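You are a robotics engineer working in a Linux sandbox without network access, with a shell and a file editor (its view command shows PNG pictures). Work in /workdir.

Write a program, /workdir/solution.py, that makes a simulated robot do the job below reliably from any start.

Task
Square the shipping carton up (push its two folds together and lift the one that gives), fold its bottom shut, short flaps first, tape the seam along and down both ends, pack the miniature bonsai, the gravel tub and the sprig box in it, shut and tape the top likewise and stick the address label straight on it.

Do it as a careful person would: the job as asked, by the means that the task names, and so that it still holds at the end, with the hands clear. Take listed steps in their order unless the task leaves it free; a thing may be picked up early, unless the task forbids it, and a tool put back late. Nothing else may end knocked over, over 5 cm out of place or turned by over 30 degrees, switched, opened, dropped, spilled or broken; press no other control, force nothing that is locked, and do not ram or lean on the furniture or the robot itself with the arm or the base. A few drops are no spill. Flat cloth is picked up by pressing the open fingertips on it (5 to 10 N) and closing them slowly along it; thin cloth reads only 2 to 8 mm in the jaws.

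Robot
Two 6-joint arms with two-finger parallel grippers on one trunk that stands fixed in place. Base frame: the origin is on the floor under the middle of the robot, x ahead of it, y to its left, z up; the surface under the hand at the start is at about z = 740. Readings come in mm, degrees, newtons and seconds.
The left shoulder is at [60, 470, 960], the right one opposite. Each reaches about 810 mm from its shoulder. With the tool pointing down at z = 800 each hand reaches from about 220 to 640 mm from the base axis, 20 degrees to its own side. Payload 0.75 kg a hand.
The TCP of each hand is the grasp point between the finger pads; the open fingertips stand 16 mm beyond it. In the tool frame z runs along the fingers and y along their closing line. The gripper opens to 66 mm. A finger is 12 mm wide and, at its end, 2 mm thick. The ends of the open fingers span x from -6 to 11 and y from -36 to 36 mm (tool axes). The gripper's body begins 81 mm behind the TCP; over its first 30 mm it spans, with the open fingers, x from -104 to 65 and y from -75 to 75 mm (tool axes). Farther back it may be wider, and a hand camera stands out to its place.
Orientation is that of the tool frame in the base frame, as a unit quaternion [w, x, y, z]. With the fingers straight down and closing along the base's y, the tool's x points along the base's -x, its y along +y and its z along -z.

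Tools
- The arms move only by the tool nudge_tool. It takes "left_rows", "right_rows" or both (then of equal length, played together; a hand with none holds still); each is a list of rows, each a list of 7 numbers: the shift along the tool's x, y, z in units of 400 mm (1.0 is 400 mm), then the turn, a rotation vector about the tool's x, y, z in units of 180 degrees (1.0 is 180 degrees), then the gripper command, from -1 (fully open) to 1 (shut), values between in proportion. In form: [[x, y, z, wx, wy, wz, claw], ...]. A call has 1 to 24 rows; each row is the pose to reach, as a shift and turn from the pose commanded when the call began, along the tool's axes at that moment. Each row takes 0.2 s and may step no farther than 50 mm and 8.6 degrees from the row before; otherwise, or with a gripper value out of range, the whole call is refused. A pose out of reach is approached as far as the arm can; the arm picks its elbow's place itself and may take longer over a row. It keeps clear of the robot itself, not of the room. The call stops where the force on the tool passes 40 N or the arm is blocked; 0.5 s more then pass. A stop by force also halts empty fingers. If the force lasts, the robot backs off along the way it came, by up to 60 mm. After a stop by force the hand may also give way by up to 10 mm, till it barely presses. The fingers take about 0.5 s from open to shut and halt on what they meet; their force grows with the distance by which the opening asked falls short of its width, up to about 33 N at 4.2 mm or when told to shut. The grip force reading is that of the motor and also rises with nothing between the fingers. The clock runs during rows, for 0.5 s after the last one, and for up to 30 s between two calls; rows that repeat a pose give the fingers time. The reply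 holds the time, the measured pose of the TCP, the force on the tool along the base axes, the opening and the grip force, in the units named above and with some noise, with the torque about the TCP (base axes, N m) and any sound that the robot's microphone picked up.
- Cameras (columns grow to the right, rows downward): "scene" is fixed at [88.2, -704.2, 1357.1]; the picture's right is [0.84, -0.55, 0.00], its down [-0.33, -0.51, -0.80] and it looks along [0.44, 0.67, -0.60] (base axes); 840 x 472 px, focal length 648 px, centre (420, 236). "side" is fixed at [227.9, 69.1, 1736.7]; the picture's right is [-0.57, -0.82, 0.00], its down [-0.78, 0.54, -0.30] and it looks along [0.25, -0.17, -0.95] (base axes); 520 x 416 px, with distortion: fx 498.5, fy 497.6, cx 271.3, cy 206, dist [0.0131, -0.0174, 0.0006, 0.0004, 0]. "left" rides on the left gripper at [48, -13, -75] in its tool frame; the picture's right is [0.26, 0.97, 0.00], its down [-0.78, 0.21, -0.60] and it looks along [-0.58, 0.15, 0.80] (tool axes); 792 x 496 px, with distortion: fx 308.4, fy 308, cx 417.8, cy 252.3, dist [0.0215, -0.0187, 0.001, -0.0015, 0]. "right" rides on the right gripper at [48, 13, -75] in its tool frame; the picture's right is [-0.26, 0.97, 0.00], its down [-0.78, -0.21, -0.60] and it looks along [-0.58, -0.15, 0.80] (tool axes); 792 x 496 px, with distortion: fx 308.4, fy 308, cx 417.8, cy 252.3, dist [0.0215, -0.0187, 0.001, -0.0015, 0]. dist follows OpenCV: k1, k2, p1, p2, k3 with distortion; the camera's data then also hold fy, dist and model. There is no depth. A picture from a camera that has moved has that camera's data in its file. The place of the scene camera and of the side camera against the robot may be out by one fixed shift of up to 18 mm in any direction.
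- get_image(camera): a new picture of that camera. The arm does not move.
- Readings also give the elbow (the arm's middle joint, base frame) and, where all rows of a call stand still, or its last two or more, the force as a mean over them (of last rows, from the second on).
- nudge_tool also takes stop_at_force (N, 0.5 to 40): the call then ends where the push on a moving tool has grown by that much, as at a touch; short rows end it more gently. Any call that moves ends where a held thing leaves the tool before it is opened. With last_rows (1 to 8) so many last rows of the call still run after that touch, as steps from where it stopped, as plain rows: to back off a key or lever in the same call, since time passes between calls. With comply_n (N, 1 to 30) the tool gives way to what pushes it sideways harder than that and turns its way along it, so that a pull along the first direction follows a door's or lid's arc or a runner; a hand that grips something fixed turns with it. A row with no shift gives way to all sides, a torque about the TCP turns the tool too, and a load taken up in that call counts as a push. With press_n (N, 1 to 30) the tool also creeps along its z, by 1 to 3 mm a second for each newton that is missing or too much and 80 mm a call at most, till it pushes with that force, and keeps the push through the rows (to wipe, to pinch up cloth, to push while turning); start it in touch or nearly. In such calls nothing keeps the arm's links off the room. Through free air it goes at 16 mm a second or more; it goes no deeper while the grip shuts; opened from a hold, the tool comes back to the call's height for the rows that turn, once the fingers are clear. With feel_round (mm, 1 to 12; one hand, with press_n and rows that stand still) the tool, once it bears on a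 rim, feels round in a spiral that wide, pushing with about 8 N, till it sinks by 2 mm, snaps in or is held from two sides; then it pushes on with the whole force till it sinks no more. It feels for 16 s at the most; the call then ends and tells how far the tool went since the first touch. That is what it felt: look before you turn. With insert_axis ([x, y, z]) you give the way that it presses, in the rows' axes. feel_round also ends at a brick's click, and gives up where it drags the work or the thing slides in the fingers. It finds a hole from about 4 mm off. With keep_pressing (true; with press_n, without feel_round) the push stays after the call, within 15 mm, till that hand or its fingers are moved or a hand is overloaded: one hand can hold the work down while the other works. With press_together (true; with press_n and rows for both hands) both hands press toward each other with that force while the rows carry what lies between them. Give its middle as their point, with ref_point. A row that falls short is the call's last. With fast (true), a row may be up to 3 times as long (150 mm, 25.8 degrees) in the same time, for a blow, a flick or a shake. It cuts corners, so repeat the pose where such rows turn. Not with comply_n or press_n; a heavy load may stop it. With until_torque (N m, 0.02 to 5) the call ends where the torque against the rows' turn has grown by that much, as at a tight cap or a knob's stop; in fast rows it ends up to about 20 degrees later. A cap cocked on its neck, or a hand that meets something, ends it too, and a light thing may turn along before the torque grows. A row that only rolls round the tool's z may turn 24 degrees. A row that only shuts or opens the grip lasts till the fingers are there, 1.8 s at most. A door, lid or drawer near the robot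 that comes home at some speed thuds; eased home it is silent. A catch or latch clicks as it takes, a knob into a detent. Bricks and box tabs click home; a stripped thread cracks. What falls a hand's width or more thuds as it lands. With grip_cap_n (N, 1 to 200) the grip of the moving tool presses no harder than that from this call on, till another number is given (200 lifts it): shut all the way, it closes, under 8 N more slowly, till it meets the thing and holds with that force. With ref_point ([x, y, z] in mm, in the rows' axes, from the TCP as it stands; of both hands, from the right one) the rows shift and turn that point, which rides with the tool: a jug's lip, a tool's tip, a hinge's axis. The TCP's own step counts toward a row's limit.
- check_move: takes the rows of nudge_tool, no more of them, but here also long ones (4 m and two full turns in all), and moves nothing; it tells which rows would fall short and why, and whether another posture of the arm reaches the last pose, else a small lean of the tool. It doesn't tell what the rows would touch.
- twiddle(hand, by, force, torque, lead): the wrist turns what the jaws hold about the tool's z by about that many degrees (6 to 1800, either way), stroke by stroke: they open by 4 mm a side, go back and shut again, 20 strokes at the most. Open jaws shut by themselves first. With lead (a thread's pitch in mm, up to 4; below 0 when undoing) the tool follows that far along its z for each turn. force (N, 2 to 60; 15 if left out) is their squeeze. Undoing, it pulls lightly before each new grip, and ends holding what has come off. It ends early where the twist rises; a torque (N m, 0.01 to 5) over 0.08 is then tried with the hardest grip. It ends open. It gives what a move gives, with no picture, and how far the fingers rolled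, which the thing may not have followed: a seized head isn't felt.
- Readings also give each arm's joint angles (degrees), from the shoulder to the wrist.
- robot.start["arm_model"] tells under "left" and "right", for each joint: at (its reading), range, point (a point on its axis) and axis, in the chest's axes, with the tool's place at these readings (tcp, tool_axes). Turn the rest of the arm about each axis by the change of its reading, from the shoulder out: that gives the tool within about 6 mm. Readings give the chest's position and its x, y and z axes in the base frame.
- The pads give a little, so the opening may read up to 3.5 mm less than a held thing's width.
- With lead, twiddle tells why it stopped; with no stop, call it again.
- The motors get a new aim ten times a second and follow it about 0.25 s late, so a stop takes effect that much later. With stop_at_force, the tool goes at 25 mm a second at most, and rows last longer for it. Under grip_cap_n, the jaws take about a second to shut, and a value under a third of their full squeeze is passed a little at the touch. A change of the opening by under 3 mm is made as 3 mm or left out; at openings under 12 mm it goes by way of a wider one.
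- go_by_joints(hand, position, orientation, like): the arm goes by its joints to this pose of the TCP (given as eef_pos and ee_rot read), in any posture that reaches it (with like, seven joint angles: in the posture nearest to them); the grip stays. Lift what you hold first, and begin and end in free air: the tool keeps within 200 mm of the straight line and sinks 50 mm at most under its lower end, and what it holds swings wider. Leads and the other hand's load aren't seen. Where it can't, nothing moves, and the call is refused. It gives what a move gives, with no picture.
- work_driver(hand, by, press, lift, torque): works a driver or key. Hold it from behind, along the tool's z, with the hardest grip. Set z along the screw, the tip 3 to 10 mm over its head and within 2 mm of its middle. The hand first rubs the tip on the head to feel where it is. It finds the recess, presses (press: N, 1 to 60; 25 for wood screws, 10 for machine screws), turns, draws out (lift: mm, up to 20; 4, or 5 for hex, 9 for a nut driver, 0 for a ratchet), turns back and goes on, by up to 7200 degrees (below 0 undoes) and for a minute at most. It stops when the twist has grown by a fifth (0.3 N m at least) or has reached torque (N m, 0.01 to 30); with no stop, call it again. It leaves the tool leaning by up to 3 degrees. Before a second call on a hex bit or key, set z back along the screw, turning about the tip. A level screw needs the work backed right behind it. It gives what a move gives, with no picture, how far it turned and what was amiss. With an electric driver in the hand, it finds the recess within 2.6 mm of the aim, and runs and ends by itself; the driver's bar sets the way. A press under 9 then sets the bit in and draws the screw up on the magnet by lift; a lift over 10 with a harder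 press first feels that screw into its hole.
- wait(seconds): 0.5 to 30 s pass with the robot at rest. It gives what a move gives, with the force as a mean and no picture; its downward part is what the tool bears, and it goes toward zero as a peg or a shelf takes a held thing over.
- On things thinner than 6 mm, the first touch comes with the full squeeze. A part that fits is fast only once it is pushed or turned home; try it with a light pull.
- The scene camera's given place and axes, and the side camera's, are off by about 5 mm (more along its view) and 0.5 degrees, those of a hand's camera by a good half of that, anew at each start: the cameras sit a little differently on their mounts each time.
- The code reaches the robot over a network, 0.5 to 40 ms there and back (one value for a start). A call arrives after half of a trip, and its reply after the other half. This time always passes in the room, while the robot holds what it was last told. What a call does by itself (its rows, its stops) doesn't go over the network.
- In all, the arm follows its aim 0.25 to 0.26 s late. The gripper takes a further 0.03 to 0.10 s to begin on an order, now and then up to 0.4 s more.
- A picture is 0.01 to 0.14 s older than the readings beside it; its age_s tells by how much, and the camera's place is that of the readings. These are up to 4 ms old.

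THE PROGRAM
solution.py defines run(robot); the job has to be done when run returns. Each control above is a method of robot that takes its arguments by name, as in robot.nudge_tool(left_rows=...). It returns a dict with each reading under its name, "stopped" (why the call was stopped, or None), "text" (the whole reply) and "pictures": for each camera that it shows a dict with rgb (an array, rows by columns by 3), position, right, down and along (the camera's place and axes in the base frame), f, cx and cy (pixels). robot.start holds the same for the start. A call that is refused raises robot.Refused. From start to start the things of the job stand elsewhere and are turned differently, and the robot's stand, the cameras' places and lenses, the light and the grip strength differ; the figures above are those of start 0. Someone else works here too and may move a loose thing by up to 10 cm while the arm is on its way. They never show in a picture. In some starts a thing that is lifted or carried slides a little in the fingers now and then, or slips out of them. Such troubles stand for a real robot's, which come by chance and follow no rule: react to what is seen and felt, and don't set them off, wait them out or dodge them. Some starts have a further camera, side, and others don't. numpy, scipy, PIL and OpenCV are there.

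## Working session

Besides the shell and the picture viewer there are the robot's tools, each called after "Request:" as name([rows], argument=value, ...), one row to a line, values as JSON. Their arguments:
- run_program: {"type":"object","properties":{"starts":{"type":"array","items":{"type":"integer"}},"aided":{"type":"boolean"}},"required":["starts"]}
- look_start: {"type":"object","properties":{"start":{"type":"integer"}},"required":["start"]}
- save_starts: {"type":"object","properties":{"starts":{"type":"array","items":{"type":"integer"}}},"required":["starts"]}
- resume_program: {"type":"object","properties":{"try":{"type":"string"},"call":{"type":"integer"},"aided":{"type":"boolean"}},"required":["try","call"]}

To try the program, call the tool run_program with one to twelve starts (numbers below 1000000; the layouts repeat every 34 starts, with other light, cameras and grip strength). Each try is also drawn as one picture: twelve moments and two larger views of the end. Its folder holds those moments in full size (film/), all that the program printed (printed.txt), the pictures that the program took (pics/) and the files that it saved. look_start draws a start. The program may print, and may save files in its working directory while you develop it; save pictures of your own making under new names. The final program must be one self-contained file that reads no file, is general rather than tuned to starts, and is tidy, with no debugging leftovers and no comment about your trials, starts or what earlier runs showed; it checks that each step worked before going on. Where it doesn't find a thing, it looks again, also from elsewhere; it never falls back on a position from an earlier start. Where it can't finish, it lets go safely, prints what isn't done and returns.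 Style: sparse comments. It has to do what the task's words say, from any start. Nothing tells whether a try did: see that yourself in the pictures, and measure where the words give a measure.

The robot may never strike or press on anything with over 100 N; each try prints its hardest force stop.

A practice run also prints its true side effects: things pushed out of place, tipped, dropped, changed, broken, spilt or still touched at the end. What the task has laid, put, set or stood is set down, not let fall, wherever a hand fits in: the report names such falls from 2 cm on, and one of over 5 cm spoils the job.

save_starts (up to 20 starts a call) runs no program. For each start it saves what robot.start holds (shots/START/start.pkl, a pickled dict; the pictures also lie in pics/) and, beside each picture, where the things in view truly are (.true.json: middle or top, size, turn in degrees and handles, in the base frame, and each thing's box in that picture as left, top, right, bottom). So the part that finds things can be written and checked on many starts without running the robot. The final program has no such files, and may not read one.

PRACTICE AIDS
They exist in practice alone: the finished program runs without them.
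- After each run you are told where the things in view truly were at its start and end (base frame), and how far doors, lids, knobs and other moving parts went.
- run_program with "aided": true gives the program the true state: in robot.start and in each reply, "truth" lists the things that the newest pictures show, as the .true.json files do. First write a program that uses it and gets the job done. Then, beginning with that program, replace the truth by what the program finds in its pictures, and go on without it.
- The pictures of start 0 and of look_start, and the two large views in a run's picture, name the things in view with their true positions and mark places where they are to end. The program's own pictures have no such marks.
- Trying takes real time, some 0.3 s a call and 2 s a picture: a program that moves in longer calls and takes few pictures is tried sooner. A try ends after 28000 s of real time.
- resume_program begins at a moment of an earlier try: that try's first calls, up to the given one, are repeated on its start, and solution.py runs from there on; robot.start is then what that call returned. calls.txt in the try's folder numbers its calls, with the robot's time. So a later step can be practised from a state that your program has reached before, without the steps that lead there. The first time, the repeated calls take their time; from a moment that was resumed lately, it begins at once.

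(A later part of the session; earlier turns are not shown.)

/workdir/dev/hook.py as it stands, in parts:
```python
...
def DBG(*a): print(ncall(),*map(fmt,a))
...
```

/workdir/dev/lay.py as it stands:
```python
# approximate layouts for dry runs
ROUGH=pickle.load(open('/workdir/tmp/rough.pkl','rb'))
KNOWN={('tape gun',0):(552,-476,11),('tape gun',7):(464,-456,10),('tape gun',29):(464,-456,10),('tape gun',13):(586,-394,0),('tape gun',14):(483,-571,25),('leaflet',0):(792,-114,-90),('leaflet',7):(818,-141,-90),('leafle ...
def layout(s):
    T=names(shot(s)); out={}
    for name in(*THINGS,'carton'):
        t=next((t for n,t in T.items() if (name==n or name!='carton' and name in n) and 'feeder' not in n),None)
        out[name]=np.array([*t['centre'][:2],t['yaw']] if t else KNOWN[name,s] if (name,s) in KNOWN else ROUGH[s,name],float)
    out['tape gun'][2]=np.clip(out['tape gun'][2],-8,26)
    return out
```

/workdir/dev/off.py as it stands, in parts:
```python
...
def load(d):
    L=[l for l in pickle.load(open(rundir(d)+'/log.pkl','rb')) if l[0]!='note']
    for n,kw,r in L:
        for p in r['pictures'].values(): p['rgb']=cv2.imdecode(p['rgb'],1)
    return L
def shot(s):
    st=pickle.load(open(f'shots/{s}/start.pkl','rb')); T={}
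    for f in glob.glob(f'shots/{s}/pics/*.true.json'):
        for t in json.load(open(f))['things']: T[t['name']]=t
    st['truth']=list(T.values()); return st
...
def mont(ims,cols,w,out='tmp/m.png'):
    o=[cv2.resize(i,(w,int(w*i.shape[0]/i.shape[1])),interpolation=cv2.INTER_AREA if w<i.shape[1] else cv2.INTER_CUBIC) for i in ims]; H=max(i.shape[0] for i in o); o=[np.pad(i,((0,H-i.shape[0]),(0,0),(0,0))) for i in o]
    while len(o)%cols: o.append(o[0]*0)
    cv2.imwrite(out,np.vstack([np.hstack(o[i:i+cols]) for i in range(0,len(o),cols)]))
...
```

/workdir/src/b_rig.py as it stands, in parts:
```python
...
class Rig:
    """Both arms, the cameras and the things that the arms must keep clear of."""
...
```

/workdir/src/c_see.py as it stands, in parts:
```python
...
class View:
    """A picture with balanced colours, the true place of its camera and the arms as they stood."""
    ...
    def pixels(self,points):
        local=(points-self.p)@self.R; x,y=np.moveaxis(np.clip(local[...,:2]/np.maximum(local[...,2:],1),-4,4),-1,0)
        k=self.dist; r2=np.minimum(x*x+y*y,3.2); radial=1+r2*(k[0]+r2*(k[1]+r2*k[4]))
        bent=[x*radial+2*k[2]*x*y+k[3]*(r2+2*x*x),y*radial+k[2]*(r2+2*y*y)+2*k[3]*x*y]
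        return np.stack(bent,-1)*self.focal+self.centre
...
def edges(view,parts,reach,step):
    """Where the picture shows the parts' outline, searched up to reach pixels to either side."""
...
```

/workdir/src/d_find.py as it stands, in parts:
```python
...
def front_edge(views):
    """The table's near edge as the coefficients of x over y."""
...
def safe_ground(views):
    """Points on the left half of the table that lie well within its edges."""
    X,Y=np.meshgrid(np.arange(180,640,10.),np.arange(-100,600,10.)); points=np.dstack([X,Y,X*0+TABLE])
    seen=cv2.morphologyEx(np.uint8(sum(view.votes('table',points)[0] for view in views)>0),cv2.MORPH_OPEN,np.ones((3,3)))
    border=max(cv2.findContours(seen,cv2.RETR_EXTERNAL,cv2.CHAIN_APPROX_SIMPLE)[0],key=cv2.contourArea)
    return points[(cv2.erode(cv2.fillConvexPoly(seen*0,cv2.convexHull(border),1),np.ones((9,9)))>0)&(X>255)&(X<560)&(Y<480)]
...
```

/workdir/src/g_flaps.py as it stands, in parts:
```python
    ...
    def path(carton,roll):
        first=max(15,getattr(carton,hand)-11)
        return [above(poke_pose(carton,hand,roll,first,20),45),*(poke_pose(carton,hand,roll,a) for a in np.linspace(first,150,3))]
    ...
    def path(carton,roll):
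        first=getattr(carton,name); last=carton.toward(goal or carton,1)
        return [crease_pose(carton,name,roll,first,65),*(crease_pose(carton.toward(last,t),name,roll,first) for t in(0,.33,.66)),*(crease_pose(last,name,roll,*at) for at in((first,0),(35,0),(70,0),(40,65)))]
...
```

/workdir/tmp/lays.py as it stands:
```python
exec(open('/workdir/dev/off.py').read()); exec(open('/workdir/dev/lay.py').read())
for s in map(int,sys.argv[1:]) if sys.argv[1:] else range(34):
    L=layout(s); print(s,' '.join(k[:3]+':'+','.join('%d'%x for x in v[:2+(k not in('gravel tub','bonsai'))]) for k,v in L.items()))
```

```bash
cd /workdir && cat dev/dry2.py dev/dry_more.py && cat tmp/v.py tmp/sub.py
```

```text
# kinematic dry run with perfect vision: python3 dev/dry2.py starts... [-v]
import sys,os,time,io,contextlib,traceback
args=[a for a in sys.argv[1:] if a[0]!='-']; VERB='-v' in sys.argv
exec(open('/workdir/dev/off.py').read())
class Mock:
    class Refused(Exception): pass
    def __init__(s,st): s.start=st; s.st=dict(st,stopped=None,text=''); s.n=s.pics=0; s.t=0; s.q={h:np.delete(st[h+'_joint angles'],2) for h in HANDS}; s.cmd={h:fk(h,s.q[h]) for h in HANDS}; [s.put(h,s.q[h]) for h in HANDS]
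    def put(s,h,q):
        s.q[h]=q; p,R=fk(h,q+slack(h,q)[0]); x,y,z,w=Rotation.from_matrix(R).as_quat(); s.st.update({h+'_eef_pos':p,h+'_ee_rot':[w,x,y,z],h+'_joint angles':np.insert(q+slack(h,q)[0],2,0)})
    def out(s): s.n+=1; return dict(s.st,pictures={})
    cap=200
    def nudge_tool(s,**kw):
        s.cap=kw.get('grip_cap_n',s.cap)
        for h in HANDS:
            rows=kw.get(h+'_rows')
            if not rows: continue
            assert len(rows)<=24
            p0,R0=s.cmd[h]; q=s.q[h]
            for r in rows:
                p,R=p0+R0@np.array(r[:3])*400,R0@spin(np.array(r[3:6])*180); q=ik(h,p,R,q)
                if q is None or (q<Q_LOW-3).any() or (q>Q_HIGH+3).any(): raise Trouble(f'MOCK unreachable {h} {p} {q}')
            s.cmd[h]=(p,R); s.put(h,q-np.degrees(jacobian(h,q).T@RIG[h].wrench/STIFFNESS)-slack(h,q)[1]*RIG[h].way); s.st[h+'_opening']=max(33*(1-r[6]),50 if s.cap==10 else 20 if h=='right' and RIG.carton and RIG.carton.front>80 else 2); n=len(rows)
        s.t+=.2*n+.5; return s.out()
    def get_image(s,camera): s.pics+=1; return dict(pictures={camera:None})
    def go_by_joints(s,hand,position,orientation,like):
        q=np.delete(like,2); s.cmd[hand]=fk(hand,q); s.put(hand,q); return s.out()
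    def wait(s,seconds): s.t+=seconds; return s.out()
class View:
    def __init__(s,rig,name,picture):
        s.name=name; s.p=np.array([88,-704,1357.]) if name=='scene' else rig[name].pose[0]+rig[name].pose[1]@rig[name].lens[0]
def fit(views,shape,guess,spread,*a,**k): shape(np.array(guess,float)); return np.array(guess,float),1.,np.zeros(len(guess))
exec(open('/workdir/dev/lay.py').read())
View.votes=lambda s,kind,points:(np.ones(points.shape[:2]),)*2
def search(views,marks,low,high,heads,cell=5): return LAY['carton'].copy(),1.
def calibrate(rig,views,carton): return carton,1.
def front_edge(views): return np.array([0,EDGE.get(START%34,(260,410))[0]])
def safe_ground(views):
    P=patch(260,550,-100,EDGE.get(START%34,(250,410))[1]-45,TABLE); return P[P[:,0]>front_edge(0)[1]+45]
EDGE={1:(205,465),2:(260,460),3:(250,415),4:(310,460),5:(262,405),7:(255,520),8:(310,410),31:(310,410)}
def locate(rig,views,name,near=None): note(rig,name,LAY[name] if near is None else near); return True
def DBG_LOOK(*a,**k): pass
h=open('/workdir/dev/hook.py').read(); exec(h[h.index('def fmt'):h.index('def DBG(')])
def TRUE(*a): return ''
def MISS(*a): return ''
def DBG(*a):
    if VERB: print('  ',*map(fmt,a))
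def DBG_SKIP(rig,n):
    if VERB: print('==',n,STEPS[n][0],rig.robot.n)
    global RIG,STEP; RIG=rig; STEP=n
def DBG_TRACE(): print(*[l.strip().split(', ')[-1][3:]+':'+l.split('line ')[1].split(',')[0] for l in traceback.format_exc().split('\n') if l.strip().startswith('File')][1:],end=' '); print(sys.exc_info()[1]); raise SystemExit
if os.path.exists('dev/dry_more.py'): exec(open('dev/dry_more.py').read())
for START in [s for a in args for s in(range(*map(int,a.split(':'))) if ':' in a else[int(a)])]:
    st=shot(START); LAY=layout(START); m=Mock(st); t=time.time(); print(START,end=': ')
    try: run(m); print('ok',m.n,'calls',m.pics,'pics %.0f s, cpu %.0f'%(m.t,time.time()-t))
    except SystemExit: pass
View.past=lambda s,c:s
_n=[0]
def _rips(s): _n[0]+=20; return _n[0]
Stroke.rips=property(_rips)
def search(views,marks,low,high,heads,cell=5,taken=()): return LAY['carton'].copy(),1.
View.balls=np.zeros((0,4))
import sys; sys.path.insert(0,'/workdir/dev'); from off import *
import io
def state(run,n):
    class Un(pickle.Unpickler):
        def persistent_load(s,n): return None if n=='ROBOT' else globals()[n]
    return Un(io.BytesIO(pickle.load(open(rundir(run)+'/state.pkl','rb'))[n][1])).load()
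class Run:
    "R=Run(name); R.view(call) -> View (R.rig's arms stand as at that call); R.T(call) -> truth; R.pics = {call: cam}"
    def __init__(s,run):
        s.name=run; s.S=pickle.load(open(rundir(run)+'/state.pkl','rb')); s.rig=state(run,max(s.S)); s.off=s.S[min(s.S)][0]; s.L=pickle.load(open(rundir(run)+'/log.pkl','rb'))
        s.pics={i+s.off:kw['camera'] for i,(n,kw,r) in enumerate(s.L) if n=='get_image'}; s.out=open(rundir(run)+'/out.txt').read().split('\n')
    def reading(s,k): return next(r for n,kw,r in s.L[k-s.off::-1] if 'left_eef_pos' in r)
    def at(s,k):
        for a in s.rig.arms.values(): a.update(s.reading(k))
        return s.rig
    def view(s,k):
        c=s.pics[k]; p=s.L[k-s.off][2]['pictures'][c]; return View(s.at(k),c,dict(p,rgb=cv2.imdecode(p['rgb'],1)))
    def T(s,k): return names(s.L[k-s.off][2])
    def snap(s,k): return state(s.name,max(n for n,(c,_) in s.S.items() if c<=k))
def pic(v,gain=1): return np.clip(v.rgb*gain,0,255).astype(np.uint8)[...,::-1].copy()
if __name__=='__main__':
    # v.py run cols width calls...   |   v.py run a b
    R=Run(sys.argv[1])
    if len(sys.argv)==4: print(*[f'{k}{c[0]}' for k,c in R.pics.items() if int(sys.argv[2])<=k<=int(sys.argv[3])])
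    else: mont([pic(R.view(int(k))) for k in sys.argv[4:]],int(sys.argv[2]),int(sys.argv[3]))
def sub(f,*pairs):
    s=open('/workdir/src/'+f).read()
    for a,b in zip(pairs[::2],pairs[1::2]):
        assert s.count(a)==1,(f,a,s.count(a)); s=s.replace(a,b)
    open('/workdir/src/'+f,'w').write(s)
```

```bash
cd /workdir
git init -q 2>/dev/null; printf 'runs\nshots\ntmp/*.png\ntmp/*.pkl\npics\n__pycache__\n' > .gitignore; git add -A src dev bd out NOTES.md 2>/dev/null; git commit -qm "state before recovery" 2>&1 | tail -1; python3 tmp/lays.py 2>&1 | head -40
```

```text
bash: line 398: git: command not found
0 lea:792,-114,-90 tap:552,-476,11 lab:607,207,-89 spr:497,205,128 gra:288,104 bon:362,198 car:378,-83,-62
1 lea:792,-178,-90 tap:415,-510,12 lab:505,170,-90 spr:256,223,-92 gra:374,203 bon:360,124 car:423,-92,-95
2 lea:840,-186,-85 tap:510,-525,0 lab:555,170,-90 spr:323,105,-154 gra:445,232 bon:560,51 car:450,-105,-90
3 lea:784,-362,-85 tap:425,-580,-8 lab:603,113,-83 spr:349,26,-28 gra:504,5 bon:388,240 car:404,-180,-64
4 lea:832,-274,-90 tap:510,-480,0 lab:660,109,-91 spr:481,154,-13 gra:618,220 bon:468,251 car:409,-143,-81
5 lea:776,-250,-90 tap:410,-500,-4 lab:578,71,-73 spr:446,62,128 gra:326,96 bon:454,189 car:497,-161,-99
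6 lea:744,-98,-85 tap:490,-505,20 lab:513,216,-109 spr:400,27,110 gra:410,136 bon:377,239 car:355,-157,-102
7 lea:818,-141,-90 tap:464,-456,10 lab:555,220,-90 spr:315,152,-12 gra:312,283 bon:456,315 car:450,-55,-90
8 lea:872,-178,-100 tap:625,-625,-4 lab:531,196,-62 spr:422,232,98 gra:311,-4 bon:497,26 car:420,-168,-91
9 lea:760,-90,-90 tap:525,-480,8 lab:506,202,-100 spr:340,126,-158 gra:336,252 bon:442,59 car:361,-144,-88
10 lea:904,-306,-85 tap:540,-480,-4 lab:647,114,-65 spr:387,175,-105 gra:493,175 bon:484,85 car:461,-112,-60
11 lea:872,-146,-95 tap:510,-395,8 lab:605,270,-90 spr:372,273,162 gra:516,314 bon:369,172 car:500,-5,-90
12 lea:792,-282,-95 tap:445,-505,-8 lab:597,153,-120 spr:337,117,-10 gra:455,123 bon:443,36 car:382,-193,-58
13 lea:824,-106,-95 tap:586,-394,0 lab:536,313,-61 spr:383,285,50 gra:566,172 bon:481,183 car:502,-24,-97
14 lea:804,-229,-87 tap:483,-571,25 lab:595,84,-74 spr:326,23,-81 gra:438,86 bon:618,-74 car:476,-144,-72
15 lea:832,-266,-80 tap:500,-495,-8 lab:660,99,-98 spr:383,191,101 gra:539,153 bon:432,63 car:394,-117,-85
16 lea:880,-186,-90 tap:565,-535,12 lab:572,60,-103 spr:350,42,79 gra:527,232 bon:435,8 car:483,-194,-93
17 lea:850,-200,-90 tap:480,-610,-8 lab:575,217,-86 spr:343,60,-38 gra:459,75 bon:419,225 car:447,-139,-84
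18 lea:832,-274,-90 tap:500,-465,12 lab:605,147,-89 spr:338,218,-15 gra:439,98 bon:354,69 car:408,-123,-68
19 lea:784,-218,-95 tap:440,-480,4 lab:599,128,-83 spr:312,47,-175 gra:343,211 bon:410,76 car:380,-149,-91
20 lea:701,-170,-94 tap:455,-595,20 lab:588,173,-88 spr:483,254,20 gra:308,211 bon:368,59 car:399,-115,-92
21 lea:784,-130,-95 tap:435,-500,8 lab:562,233,-82 spr:469,278,100 gra:379,194 bon:344,296 car:356,-76,-74
22 lea:720,-235,-95 tap:395,-580,20 lab:557,115,-105 spr:412,191,-7 gra:318,88 bon:310,230 car:357,-119,-101
23 lea:808,-226,-85 tap:495,-475,-4 lab:598,164,-89 spr:354,254,-112 gra:458,290 bon:326,75 car:471,-132,-77
24 lea:840,-130,-95 tap:500,-480,-8 lab:585,114,-114 spr:371,109,163 gra:466,97 bon:573,261 car:405,-145,-79
25 lea:800,-90,-85 tap:420,-445,0 lab:587,261,-111 spr:349,172,-178 gra:386,292 bon:597,117 car:444,-36,-66
26 lea:880,-338,-95 tap:525,-580,12 lab:547,102,-93 spr:495,-29,-11 gra:360,81 bon:299,-10 car:536,-219,-94
27 lea:744,-226,-90 tap:485,-650,26 lab:496,87,-81 spr:378,-8,18 gra:317,118 bon:561,-34 car:405,-197,-90
28 lea:744,-282,-90 tap:515,-615,-8 lab:589,32,-102 spr:312,10,-19 gra:349,168 bon:422,-22 car:397,-230,-93
29 lea:818,-141,-90 tap:464,-456,10 lab:555,220,-90 spr:320,242,75 gra:288,58 bon:385,78 car:416,-97,-96
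30 lea:824,-162,-90 tap:510,-530,0 lab:574,124,-118 spr:310,-11,-109 gra:453,99 bon:386,195 car:472,-110,-62
31 lea:840,-202,-100 tap:590,-520,-8 lab:673,162,-81 spr:517,74,-148 gra:400,54 bon:559,267 car:509,-148,-102
32 lea:872,-338,-90 tap:485,-615,26 lab:578,82,-74 spr:419,4,110 gra:474,196 bon:324,-3 car:450,-170,-85
33 lea:816,-122,-85 tap:480,-465,12 lab:558,158,-83 spr:332,74,-133 gra:361,270 bon:438,100 car:400,-130,-90
```

```bash
cd /workdir && (python3 dev/dry2.py 21 11 -v > tmp/d1.txt 2>&1 &) ; python3 dev/dry2.py 30 27 -v > tmp/d2.txt 2>&1; sleep 5; grep -v -E 'track|hold|rol |pinch|opening' tmp/d1.txt | cut -c1-170 | head -70; echo; grep -v -E 'track|hold|rol |pinch|opening' tmp/d2.txt | cut -c1-170 | head -90
```

```text
21: == 0 find the things 0
   share 100 <356,-76,-74.0 s2.0L 0,0,0,0> 
   leaflet=784,-130,-95 tape gun=435,-500,8 label=562,233,-82 sprig box=469,278,100 gravel tub=379,194,0 bonsai=344,296,0 0,260
== 1 make room 31
make_room:56 take:24 go:46 travel:155 the right hand cannot reach [469. 278. 859.]
11: == 0 find the things 0
   share 100 <500,-5,-90.0 s2.0L 0,0,0,0> 
   leaflet=872,-146,-95 tape gun=510,-395,8 label=605,270,-90 sprig box=372,273,162 gravel tub=516,314,0 bonsai=369,172,0 0,260
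== 1 make room 29
   take sprig box 372,273,162  0,35,24,0
   parked sprig box 370,314,228 20
make_room:56 take:23 <lambda>:56 parking:49 there is no place for the bonsai

30: == 0 find the things 0
   share 100 <472,-110,-62.0 s2.0L 0,0,0,0> 
   leaflet=824,-162,-90 tape gun=510,-530,0 label=574,124,-118 sprig box=310,-11,-109 gravel tub=453,99,0 bonsai=386,195,0 0,260
== 1 make room 30
   take bonsai 386,195,0  320,0,28,0
   parked bonsai 390,314,14.9 20
   take gravel tub 453,99,0  340,0,45,0
   parked gravel tub 500,314,24 20
make_room:56 take:23 <lambda>:56 parking:49 there is no place for the sprig box
27: == 0 find the things 0
   share 100 <405,-197,-90.0 s2.0L 0,0,0,0> 
   leaflet=744,-226,-90 tape gun=485,-650,26 label=496,87,-81 sprig box=378,-8,18 gravel tub=317,118,0 bonsai=561,-34,0 0,260
== 1 make room 30
   take gravel tub 317,118,0  300,0,45,0
   parked gravel tub 320,314,23 20
   take sprig box 378,-8,18  0,0,24,0
   parked sprig box 430,314,22 20
   take bonsai 561,-34,0  60,-35,28,0
   parked bonsai 370,1.1,15.6 20
   take bonsai 370,1.1,0  300,0,28,0
   parked bonsai 550,355,43 105
== 2 push the carton into reach 71
   station <360,-30,-80.0 s48.0 0,0,0,0> 16.8 8.4,10,10,10,10,10,10,10,10
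   station <435,-200,-90.0 s2.0L 0,0,0,0> 70 -0.2,0.2,10,10,-0.1
   shove right 90,30,0 95,0 <435,-197,-90.0 s2.0L 0,0,0,0>
   station <435,-197,-90.0 s2.0L 0,0,0,0> 70 -2.7,-2,10,10,0.6
== 3 open the carton 75
   station <360,-30,-80.0 s48.0 0,0,0,0> 16.8 8.4,10,10,10,10,10,10,10,10
   station <435,-197,-90.0 s2.0L 0,0,0,0> 70 -2.7,-2,10,10,0.6
   floor left=-7.1 right=-7 
   in 
   pin 
   under 
== 4 stand it up 123
   station <360,-30,-80.0 s48.0 0,0,0,0> 16.8 8.4,10,10,10,10,10,10,10,10
== 5 square it 141
   station <360,-30,-80.0 s48.0 0,0,0,0> 16.8 8.4,10,10,10,10,10,10,10,10
== 6 short 151
== 7 long 170
   station <405,-165,-50.0 s90.0 86,85,0,39> 17.2 4.6,10,5,10,10
== 8 tape 200
   gun 485,-650,26 50,0 
   laid True
== 9 gun back 337
== 10 turn 343
   station <355,50,-100.0 s90.0B 0,0,0,0> -5.6 -2.2,2.3,10,10
== 11 splay 371
   station <360,40,-90.0 s90.0B 0,0,-20,-20> -6.9 10,10,10,10,6.5,10,10,10,10,10,2.6
splay:33 approach:51 go:46 travel:157 route:146 there is no free way for the left hand
```

```bash
cd /workdir && cat dev/off.py dev/lay.py | cut -c1-220; cat > tmp/edges.py <<'E'
import sys; sys.path.insert(0,'/workdir/dev'); from off import *
out={}
for s in range(34):
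    st=shot(s)
    class R: start=st
    rig=Rig(R); views=[View(rig,c,st['pictures'][c]) for c in('scene','left','right')]
    g=safe_ground(views)
    try: e=front_edge(views)
    except Trouble: e=[0,0]
    G=g[g[:,1]>300]
    print(s,'side' in st['pictures'],np.round(e,2),len(g),(G[:,0].min(),G[:,1].max()) if len(G) else None); out[s]=(e,g)
pickle.dump(out,open('tmp/edges.pkl','wb'))
E
python3 tmp/edges.py
```

```text
# offline helpers: rebuild Views from logs
import sys,pickle,glob,json,time,os
os.chdir('/workdir')
for f in sorted(glob.glob('src/[a-y]_*.py')): exec(compile(open(f).read(),f,'exec'))
def DBG(*a,**k): pass
np.set_printoptions(suppress=True,linewidth=190,precision=1)
DQ={7:{'left':[.57,-.08,.19,-1.95,.07,-.21],'right':[-1.09,.26,.15,4.09,-1.73,1.7]},1:{'left':[.08,.22,-.36,-.13,.24,3.56],'right':[-.11,-.09,.37,.55,-.93,.25]}}
def rundir(d): return sorted(glob.glob(f'runs/{d}*'))[0]
def load(d):
    L=[l for l in pickle.load(open(rundir(d)+'/log.pkl','rb')) if l[0]!='note']
    for n,kw,r in L:
        for p in r['pictures'].values(): p['rgb']=cv2.imdecode(p['rgb'],1)
    return L
def shot(s):
    st=pickle.load(open(f'shots/{s}/start.pkl','rb')); T={}
    for f in glob.glob(f'shots/{s}/pics/*.true.json'):
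        for t in json.load(open(f))['things']: T[t['name']]=t
    st['truth']=list(T.values()); return st
class Fake:
    def __init__(s,st): s.start=st
def names(r): return {t['name'].replace('shipping carton ','').replace('shipping ',''):t for t in r.get('truth',[])}
def replay(L,rig):
    for i,(n,kw,r) in enumerate(L):
        if 'left_eef_pos' in r:
            for a in rig.arms.values(): a.update(r)
        if n in('get_image','start'):
            for c,p in r['pictures'].items():
                if c!='side': yield i,View(rig,c,p),names(r)
def draw(v,parts,reach=4,step=7.,z=1):
    im=cv2.resize(np.clip(v.rgb,0,255).astype(np.uint8)[...,::-1],None,fx=z,fy=z,interpolation=cv2.INTER_CUBIC)
    for u in outline(v,parts,step)[1]: cv2.circle(im,tuple(int(round((x+.5)*z-.5)) for x in u),1,(0,0,255),-1)
    for u in edges(v,parts,reach,step)[1]: cv2.circle(im,tuple(int(round((x+.5)*z-.5)) for x in u),1,(0,255,0),-1)
    return im
def mont(ims,cols,w,out='tmp/m.png'):
    o=[cv2.resize(i,(w,int(w*i.shape[0]/i.shape[1])),interpolation=cv2.INTER_AREA if w<i.shape[1] else cv2.INTER_CUBIC) for i in ims]; H=max(i.shape[0] for i in o); o=[np.pad(i,((0,H-i.shape[0]),(0,0),(0,0))) for i in o]
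    while len(o)%cols: o.append(o[0]*0)
    cv2.imwrite(out,np.vstack([np.hstack(o[i:i+cols]) for i in range(0,len(o),cols)]))
def crop(v,im,p,r,z=1):
    u=(v.pixels(np.array(p,float))*z).astype(int); im=np.pad(im,((r,r),(r,r),(0,0))); u=np.clip(u,0,[im.shape[1]-2*r,im.shape[0]-2*r]); return im[u[1]:u[1]+2*r,u[0]:u[0]+2*r]
# approximate layouts for dry runs
ROUGH=pickle.load(open('/workdir/tmp/rough.pkl','rb'))
KNOWN={('tape gun',0):(552,-476,11),('tape gun',7):(464,-456,10),('tape gun',29):(464,-456,10),('tape gun',13):(586,-394,0),('tape gun',14):(483,-571,25),('leaflet',0):(792,-114,-90),('leaflet',7):(818,-141,-90),('leafle
def layout(s):
    T=names(shot(s)); out={}
    for name in(*THINGS,'carton'):
        t=next((t for n,t in T.items() if (name==n or name!='carton' and name in n) and 'feeder' not in n),None)
        out[name]=np.array([*t['centre'][:2],t['yaw']] if t else KNOWN[name,s] if (name,s) in KNOWN else ROUGH[s,name],float)
    out['tape gun'][2]=np.clip(out['tape gun'][2],-8,26)
    return out
0 True [  0. 258.] 1168 (np.float64(300.0), np.float64(470.0))
1 True [  0. 214.] 1544 (np.float64(260.0), np.float64(430.0))
2 True [ -0.  253.2] 1039 (np.float64(300.0), np.float64(430.0))
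3 True [ -0.  237.7] 1143 (np.float64(300.0), np.float64(400.0))
4 True [0 0] 814 (np.float64(360.0), np.float64(400.0))
5 True [  0.  258.3] 1114 (np.float64(300.0), np.float64(400.0))
6 True [0 0] 1139 (np.float64(260.0), np.float64(420.0))
7 True [ -0.  271.5] 1342 (np.float64(320.0), np.float64(470.0))
8 True [  0. 312.] 670 (np.float64(360.0), np.float64(370.0))
9 True [  0. 262.] 1212 (np.float64(280.0), np.float64(470.0))
10 True [  0.  305.2] 813 (np.float64(360.0), np.float64(400.0))
11 True [  0.  302.4] 901 (np.float64(350.0), np.float64(470.0))
12 True [ -0.  250.4] 1201 (np.float64(320.0), np.float64(410.0))
13 True [ -0.  265.7] 983 (np.float64(290.0), np.float64(470.0))
14 True [ -0.  263.8] 930 (np.float64(310.0), np.float64(340.0))
15 True [ -0.1 294. ] 981 (np.float64(320.0), np.float64(440.0))
16 True [  0. 306.] 865 (np.float64(360.0), np.float64(410.0))
17 True [ -0.  254.4] 1305 (np.float64(290.0), np.float64(410.0))
18 True [ -0.  249.4] 1096 (np.float64(280.0), np.float64(410.0))
19 True [  0. 262.] 1171 (np.float64(310.0), np.float64(430.0))
20 True [ -0.1 260. ] 1147 (np.float64(300.0), np.float64(440.0))
21 True [  0. 254.] 1221 (np.float64(300.0), np.float64(470.0))
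22 True [  0.  198.5] 649 None
23 True [  0.2 316.4] 1377 (np.float64(280.0), np.float64(440.0))
24 True [  0.1 296.5] 845 (np.float64(390.0), np.float64(410.0))
25 True [  0. 247.] 1297 (np.float64(300.0), np.float64(470.0))
26 True [ -0.  256.2] 1100 (np.float64(350.0), np.float64(320.0))
27 True [ -0.  191.4] 1103 (np.float64(260.0), np.float64(310.0))
28 True [ -0.  260.4] 992 (np.float64(290.0), np.float64(320.0))
29 True [  0.  265.6] 979 (np.float64(300.0), np.float64(470.0))
30 True [  0.1 234.8] 691 (np.float64(340.0), np.float64(370.0))
31 True [  0. 342.] 809 (np.float64(390.0), np.float64(430.0))
32 True [  0.1 243.6] 1051 (np.float64(370.0), np.float64(320.0))
33 True [  0. 246.] 1024 (np.float64(330.0), np.float64(420.0))
```

```bash
cd /workdir && cat > tmp/e2.py <<'E'
import sys; sys.path.insert(0,'/workdir/dev'); from off import *
E=pickle.load(open('tmp/edges.pkl','rb')); ims=[]
for s in map(int,sys.argv[1:]):
    st=shot(s)
    class R: start=st
    rig=Rig(R)
    for c in('scene','left'):
        v=View(rig,c,st['pictures'][c]); im=np.clip(v.rgb,0,255).astype(np.uint8)[...,::-1].copy()
        for u in v.pixels(E[s][1][::3]): cv2.circle(im,(int(u[0]),int(u[1])),1,(0,0,255),-1)
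        for u in v.pixels(np.array([[x,310,740.] for x in range(260,600,10)])): cv2.circle(im,(int(u[0]),int(u[1])),2,(0,255,255),-1)
        cv2.putText(im,str(s),(10,40),0,1.2,(255,255,255),2); ims.append(im)
mont(ims,4,480)
E
python3 tmp/e2.py 27 28 22 14 26 32
```

```text
(no output)
```

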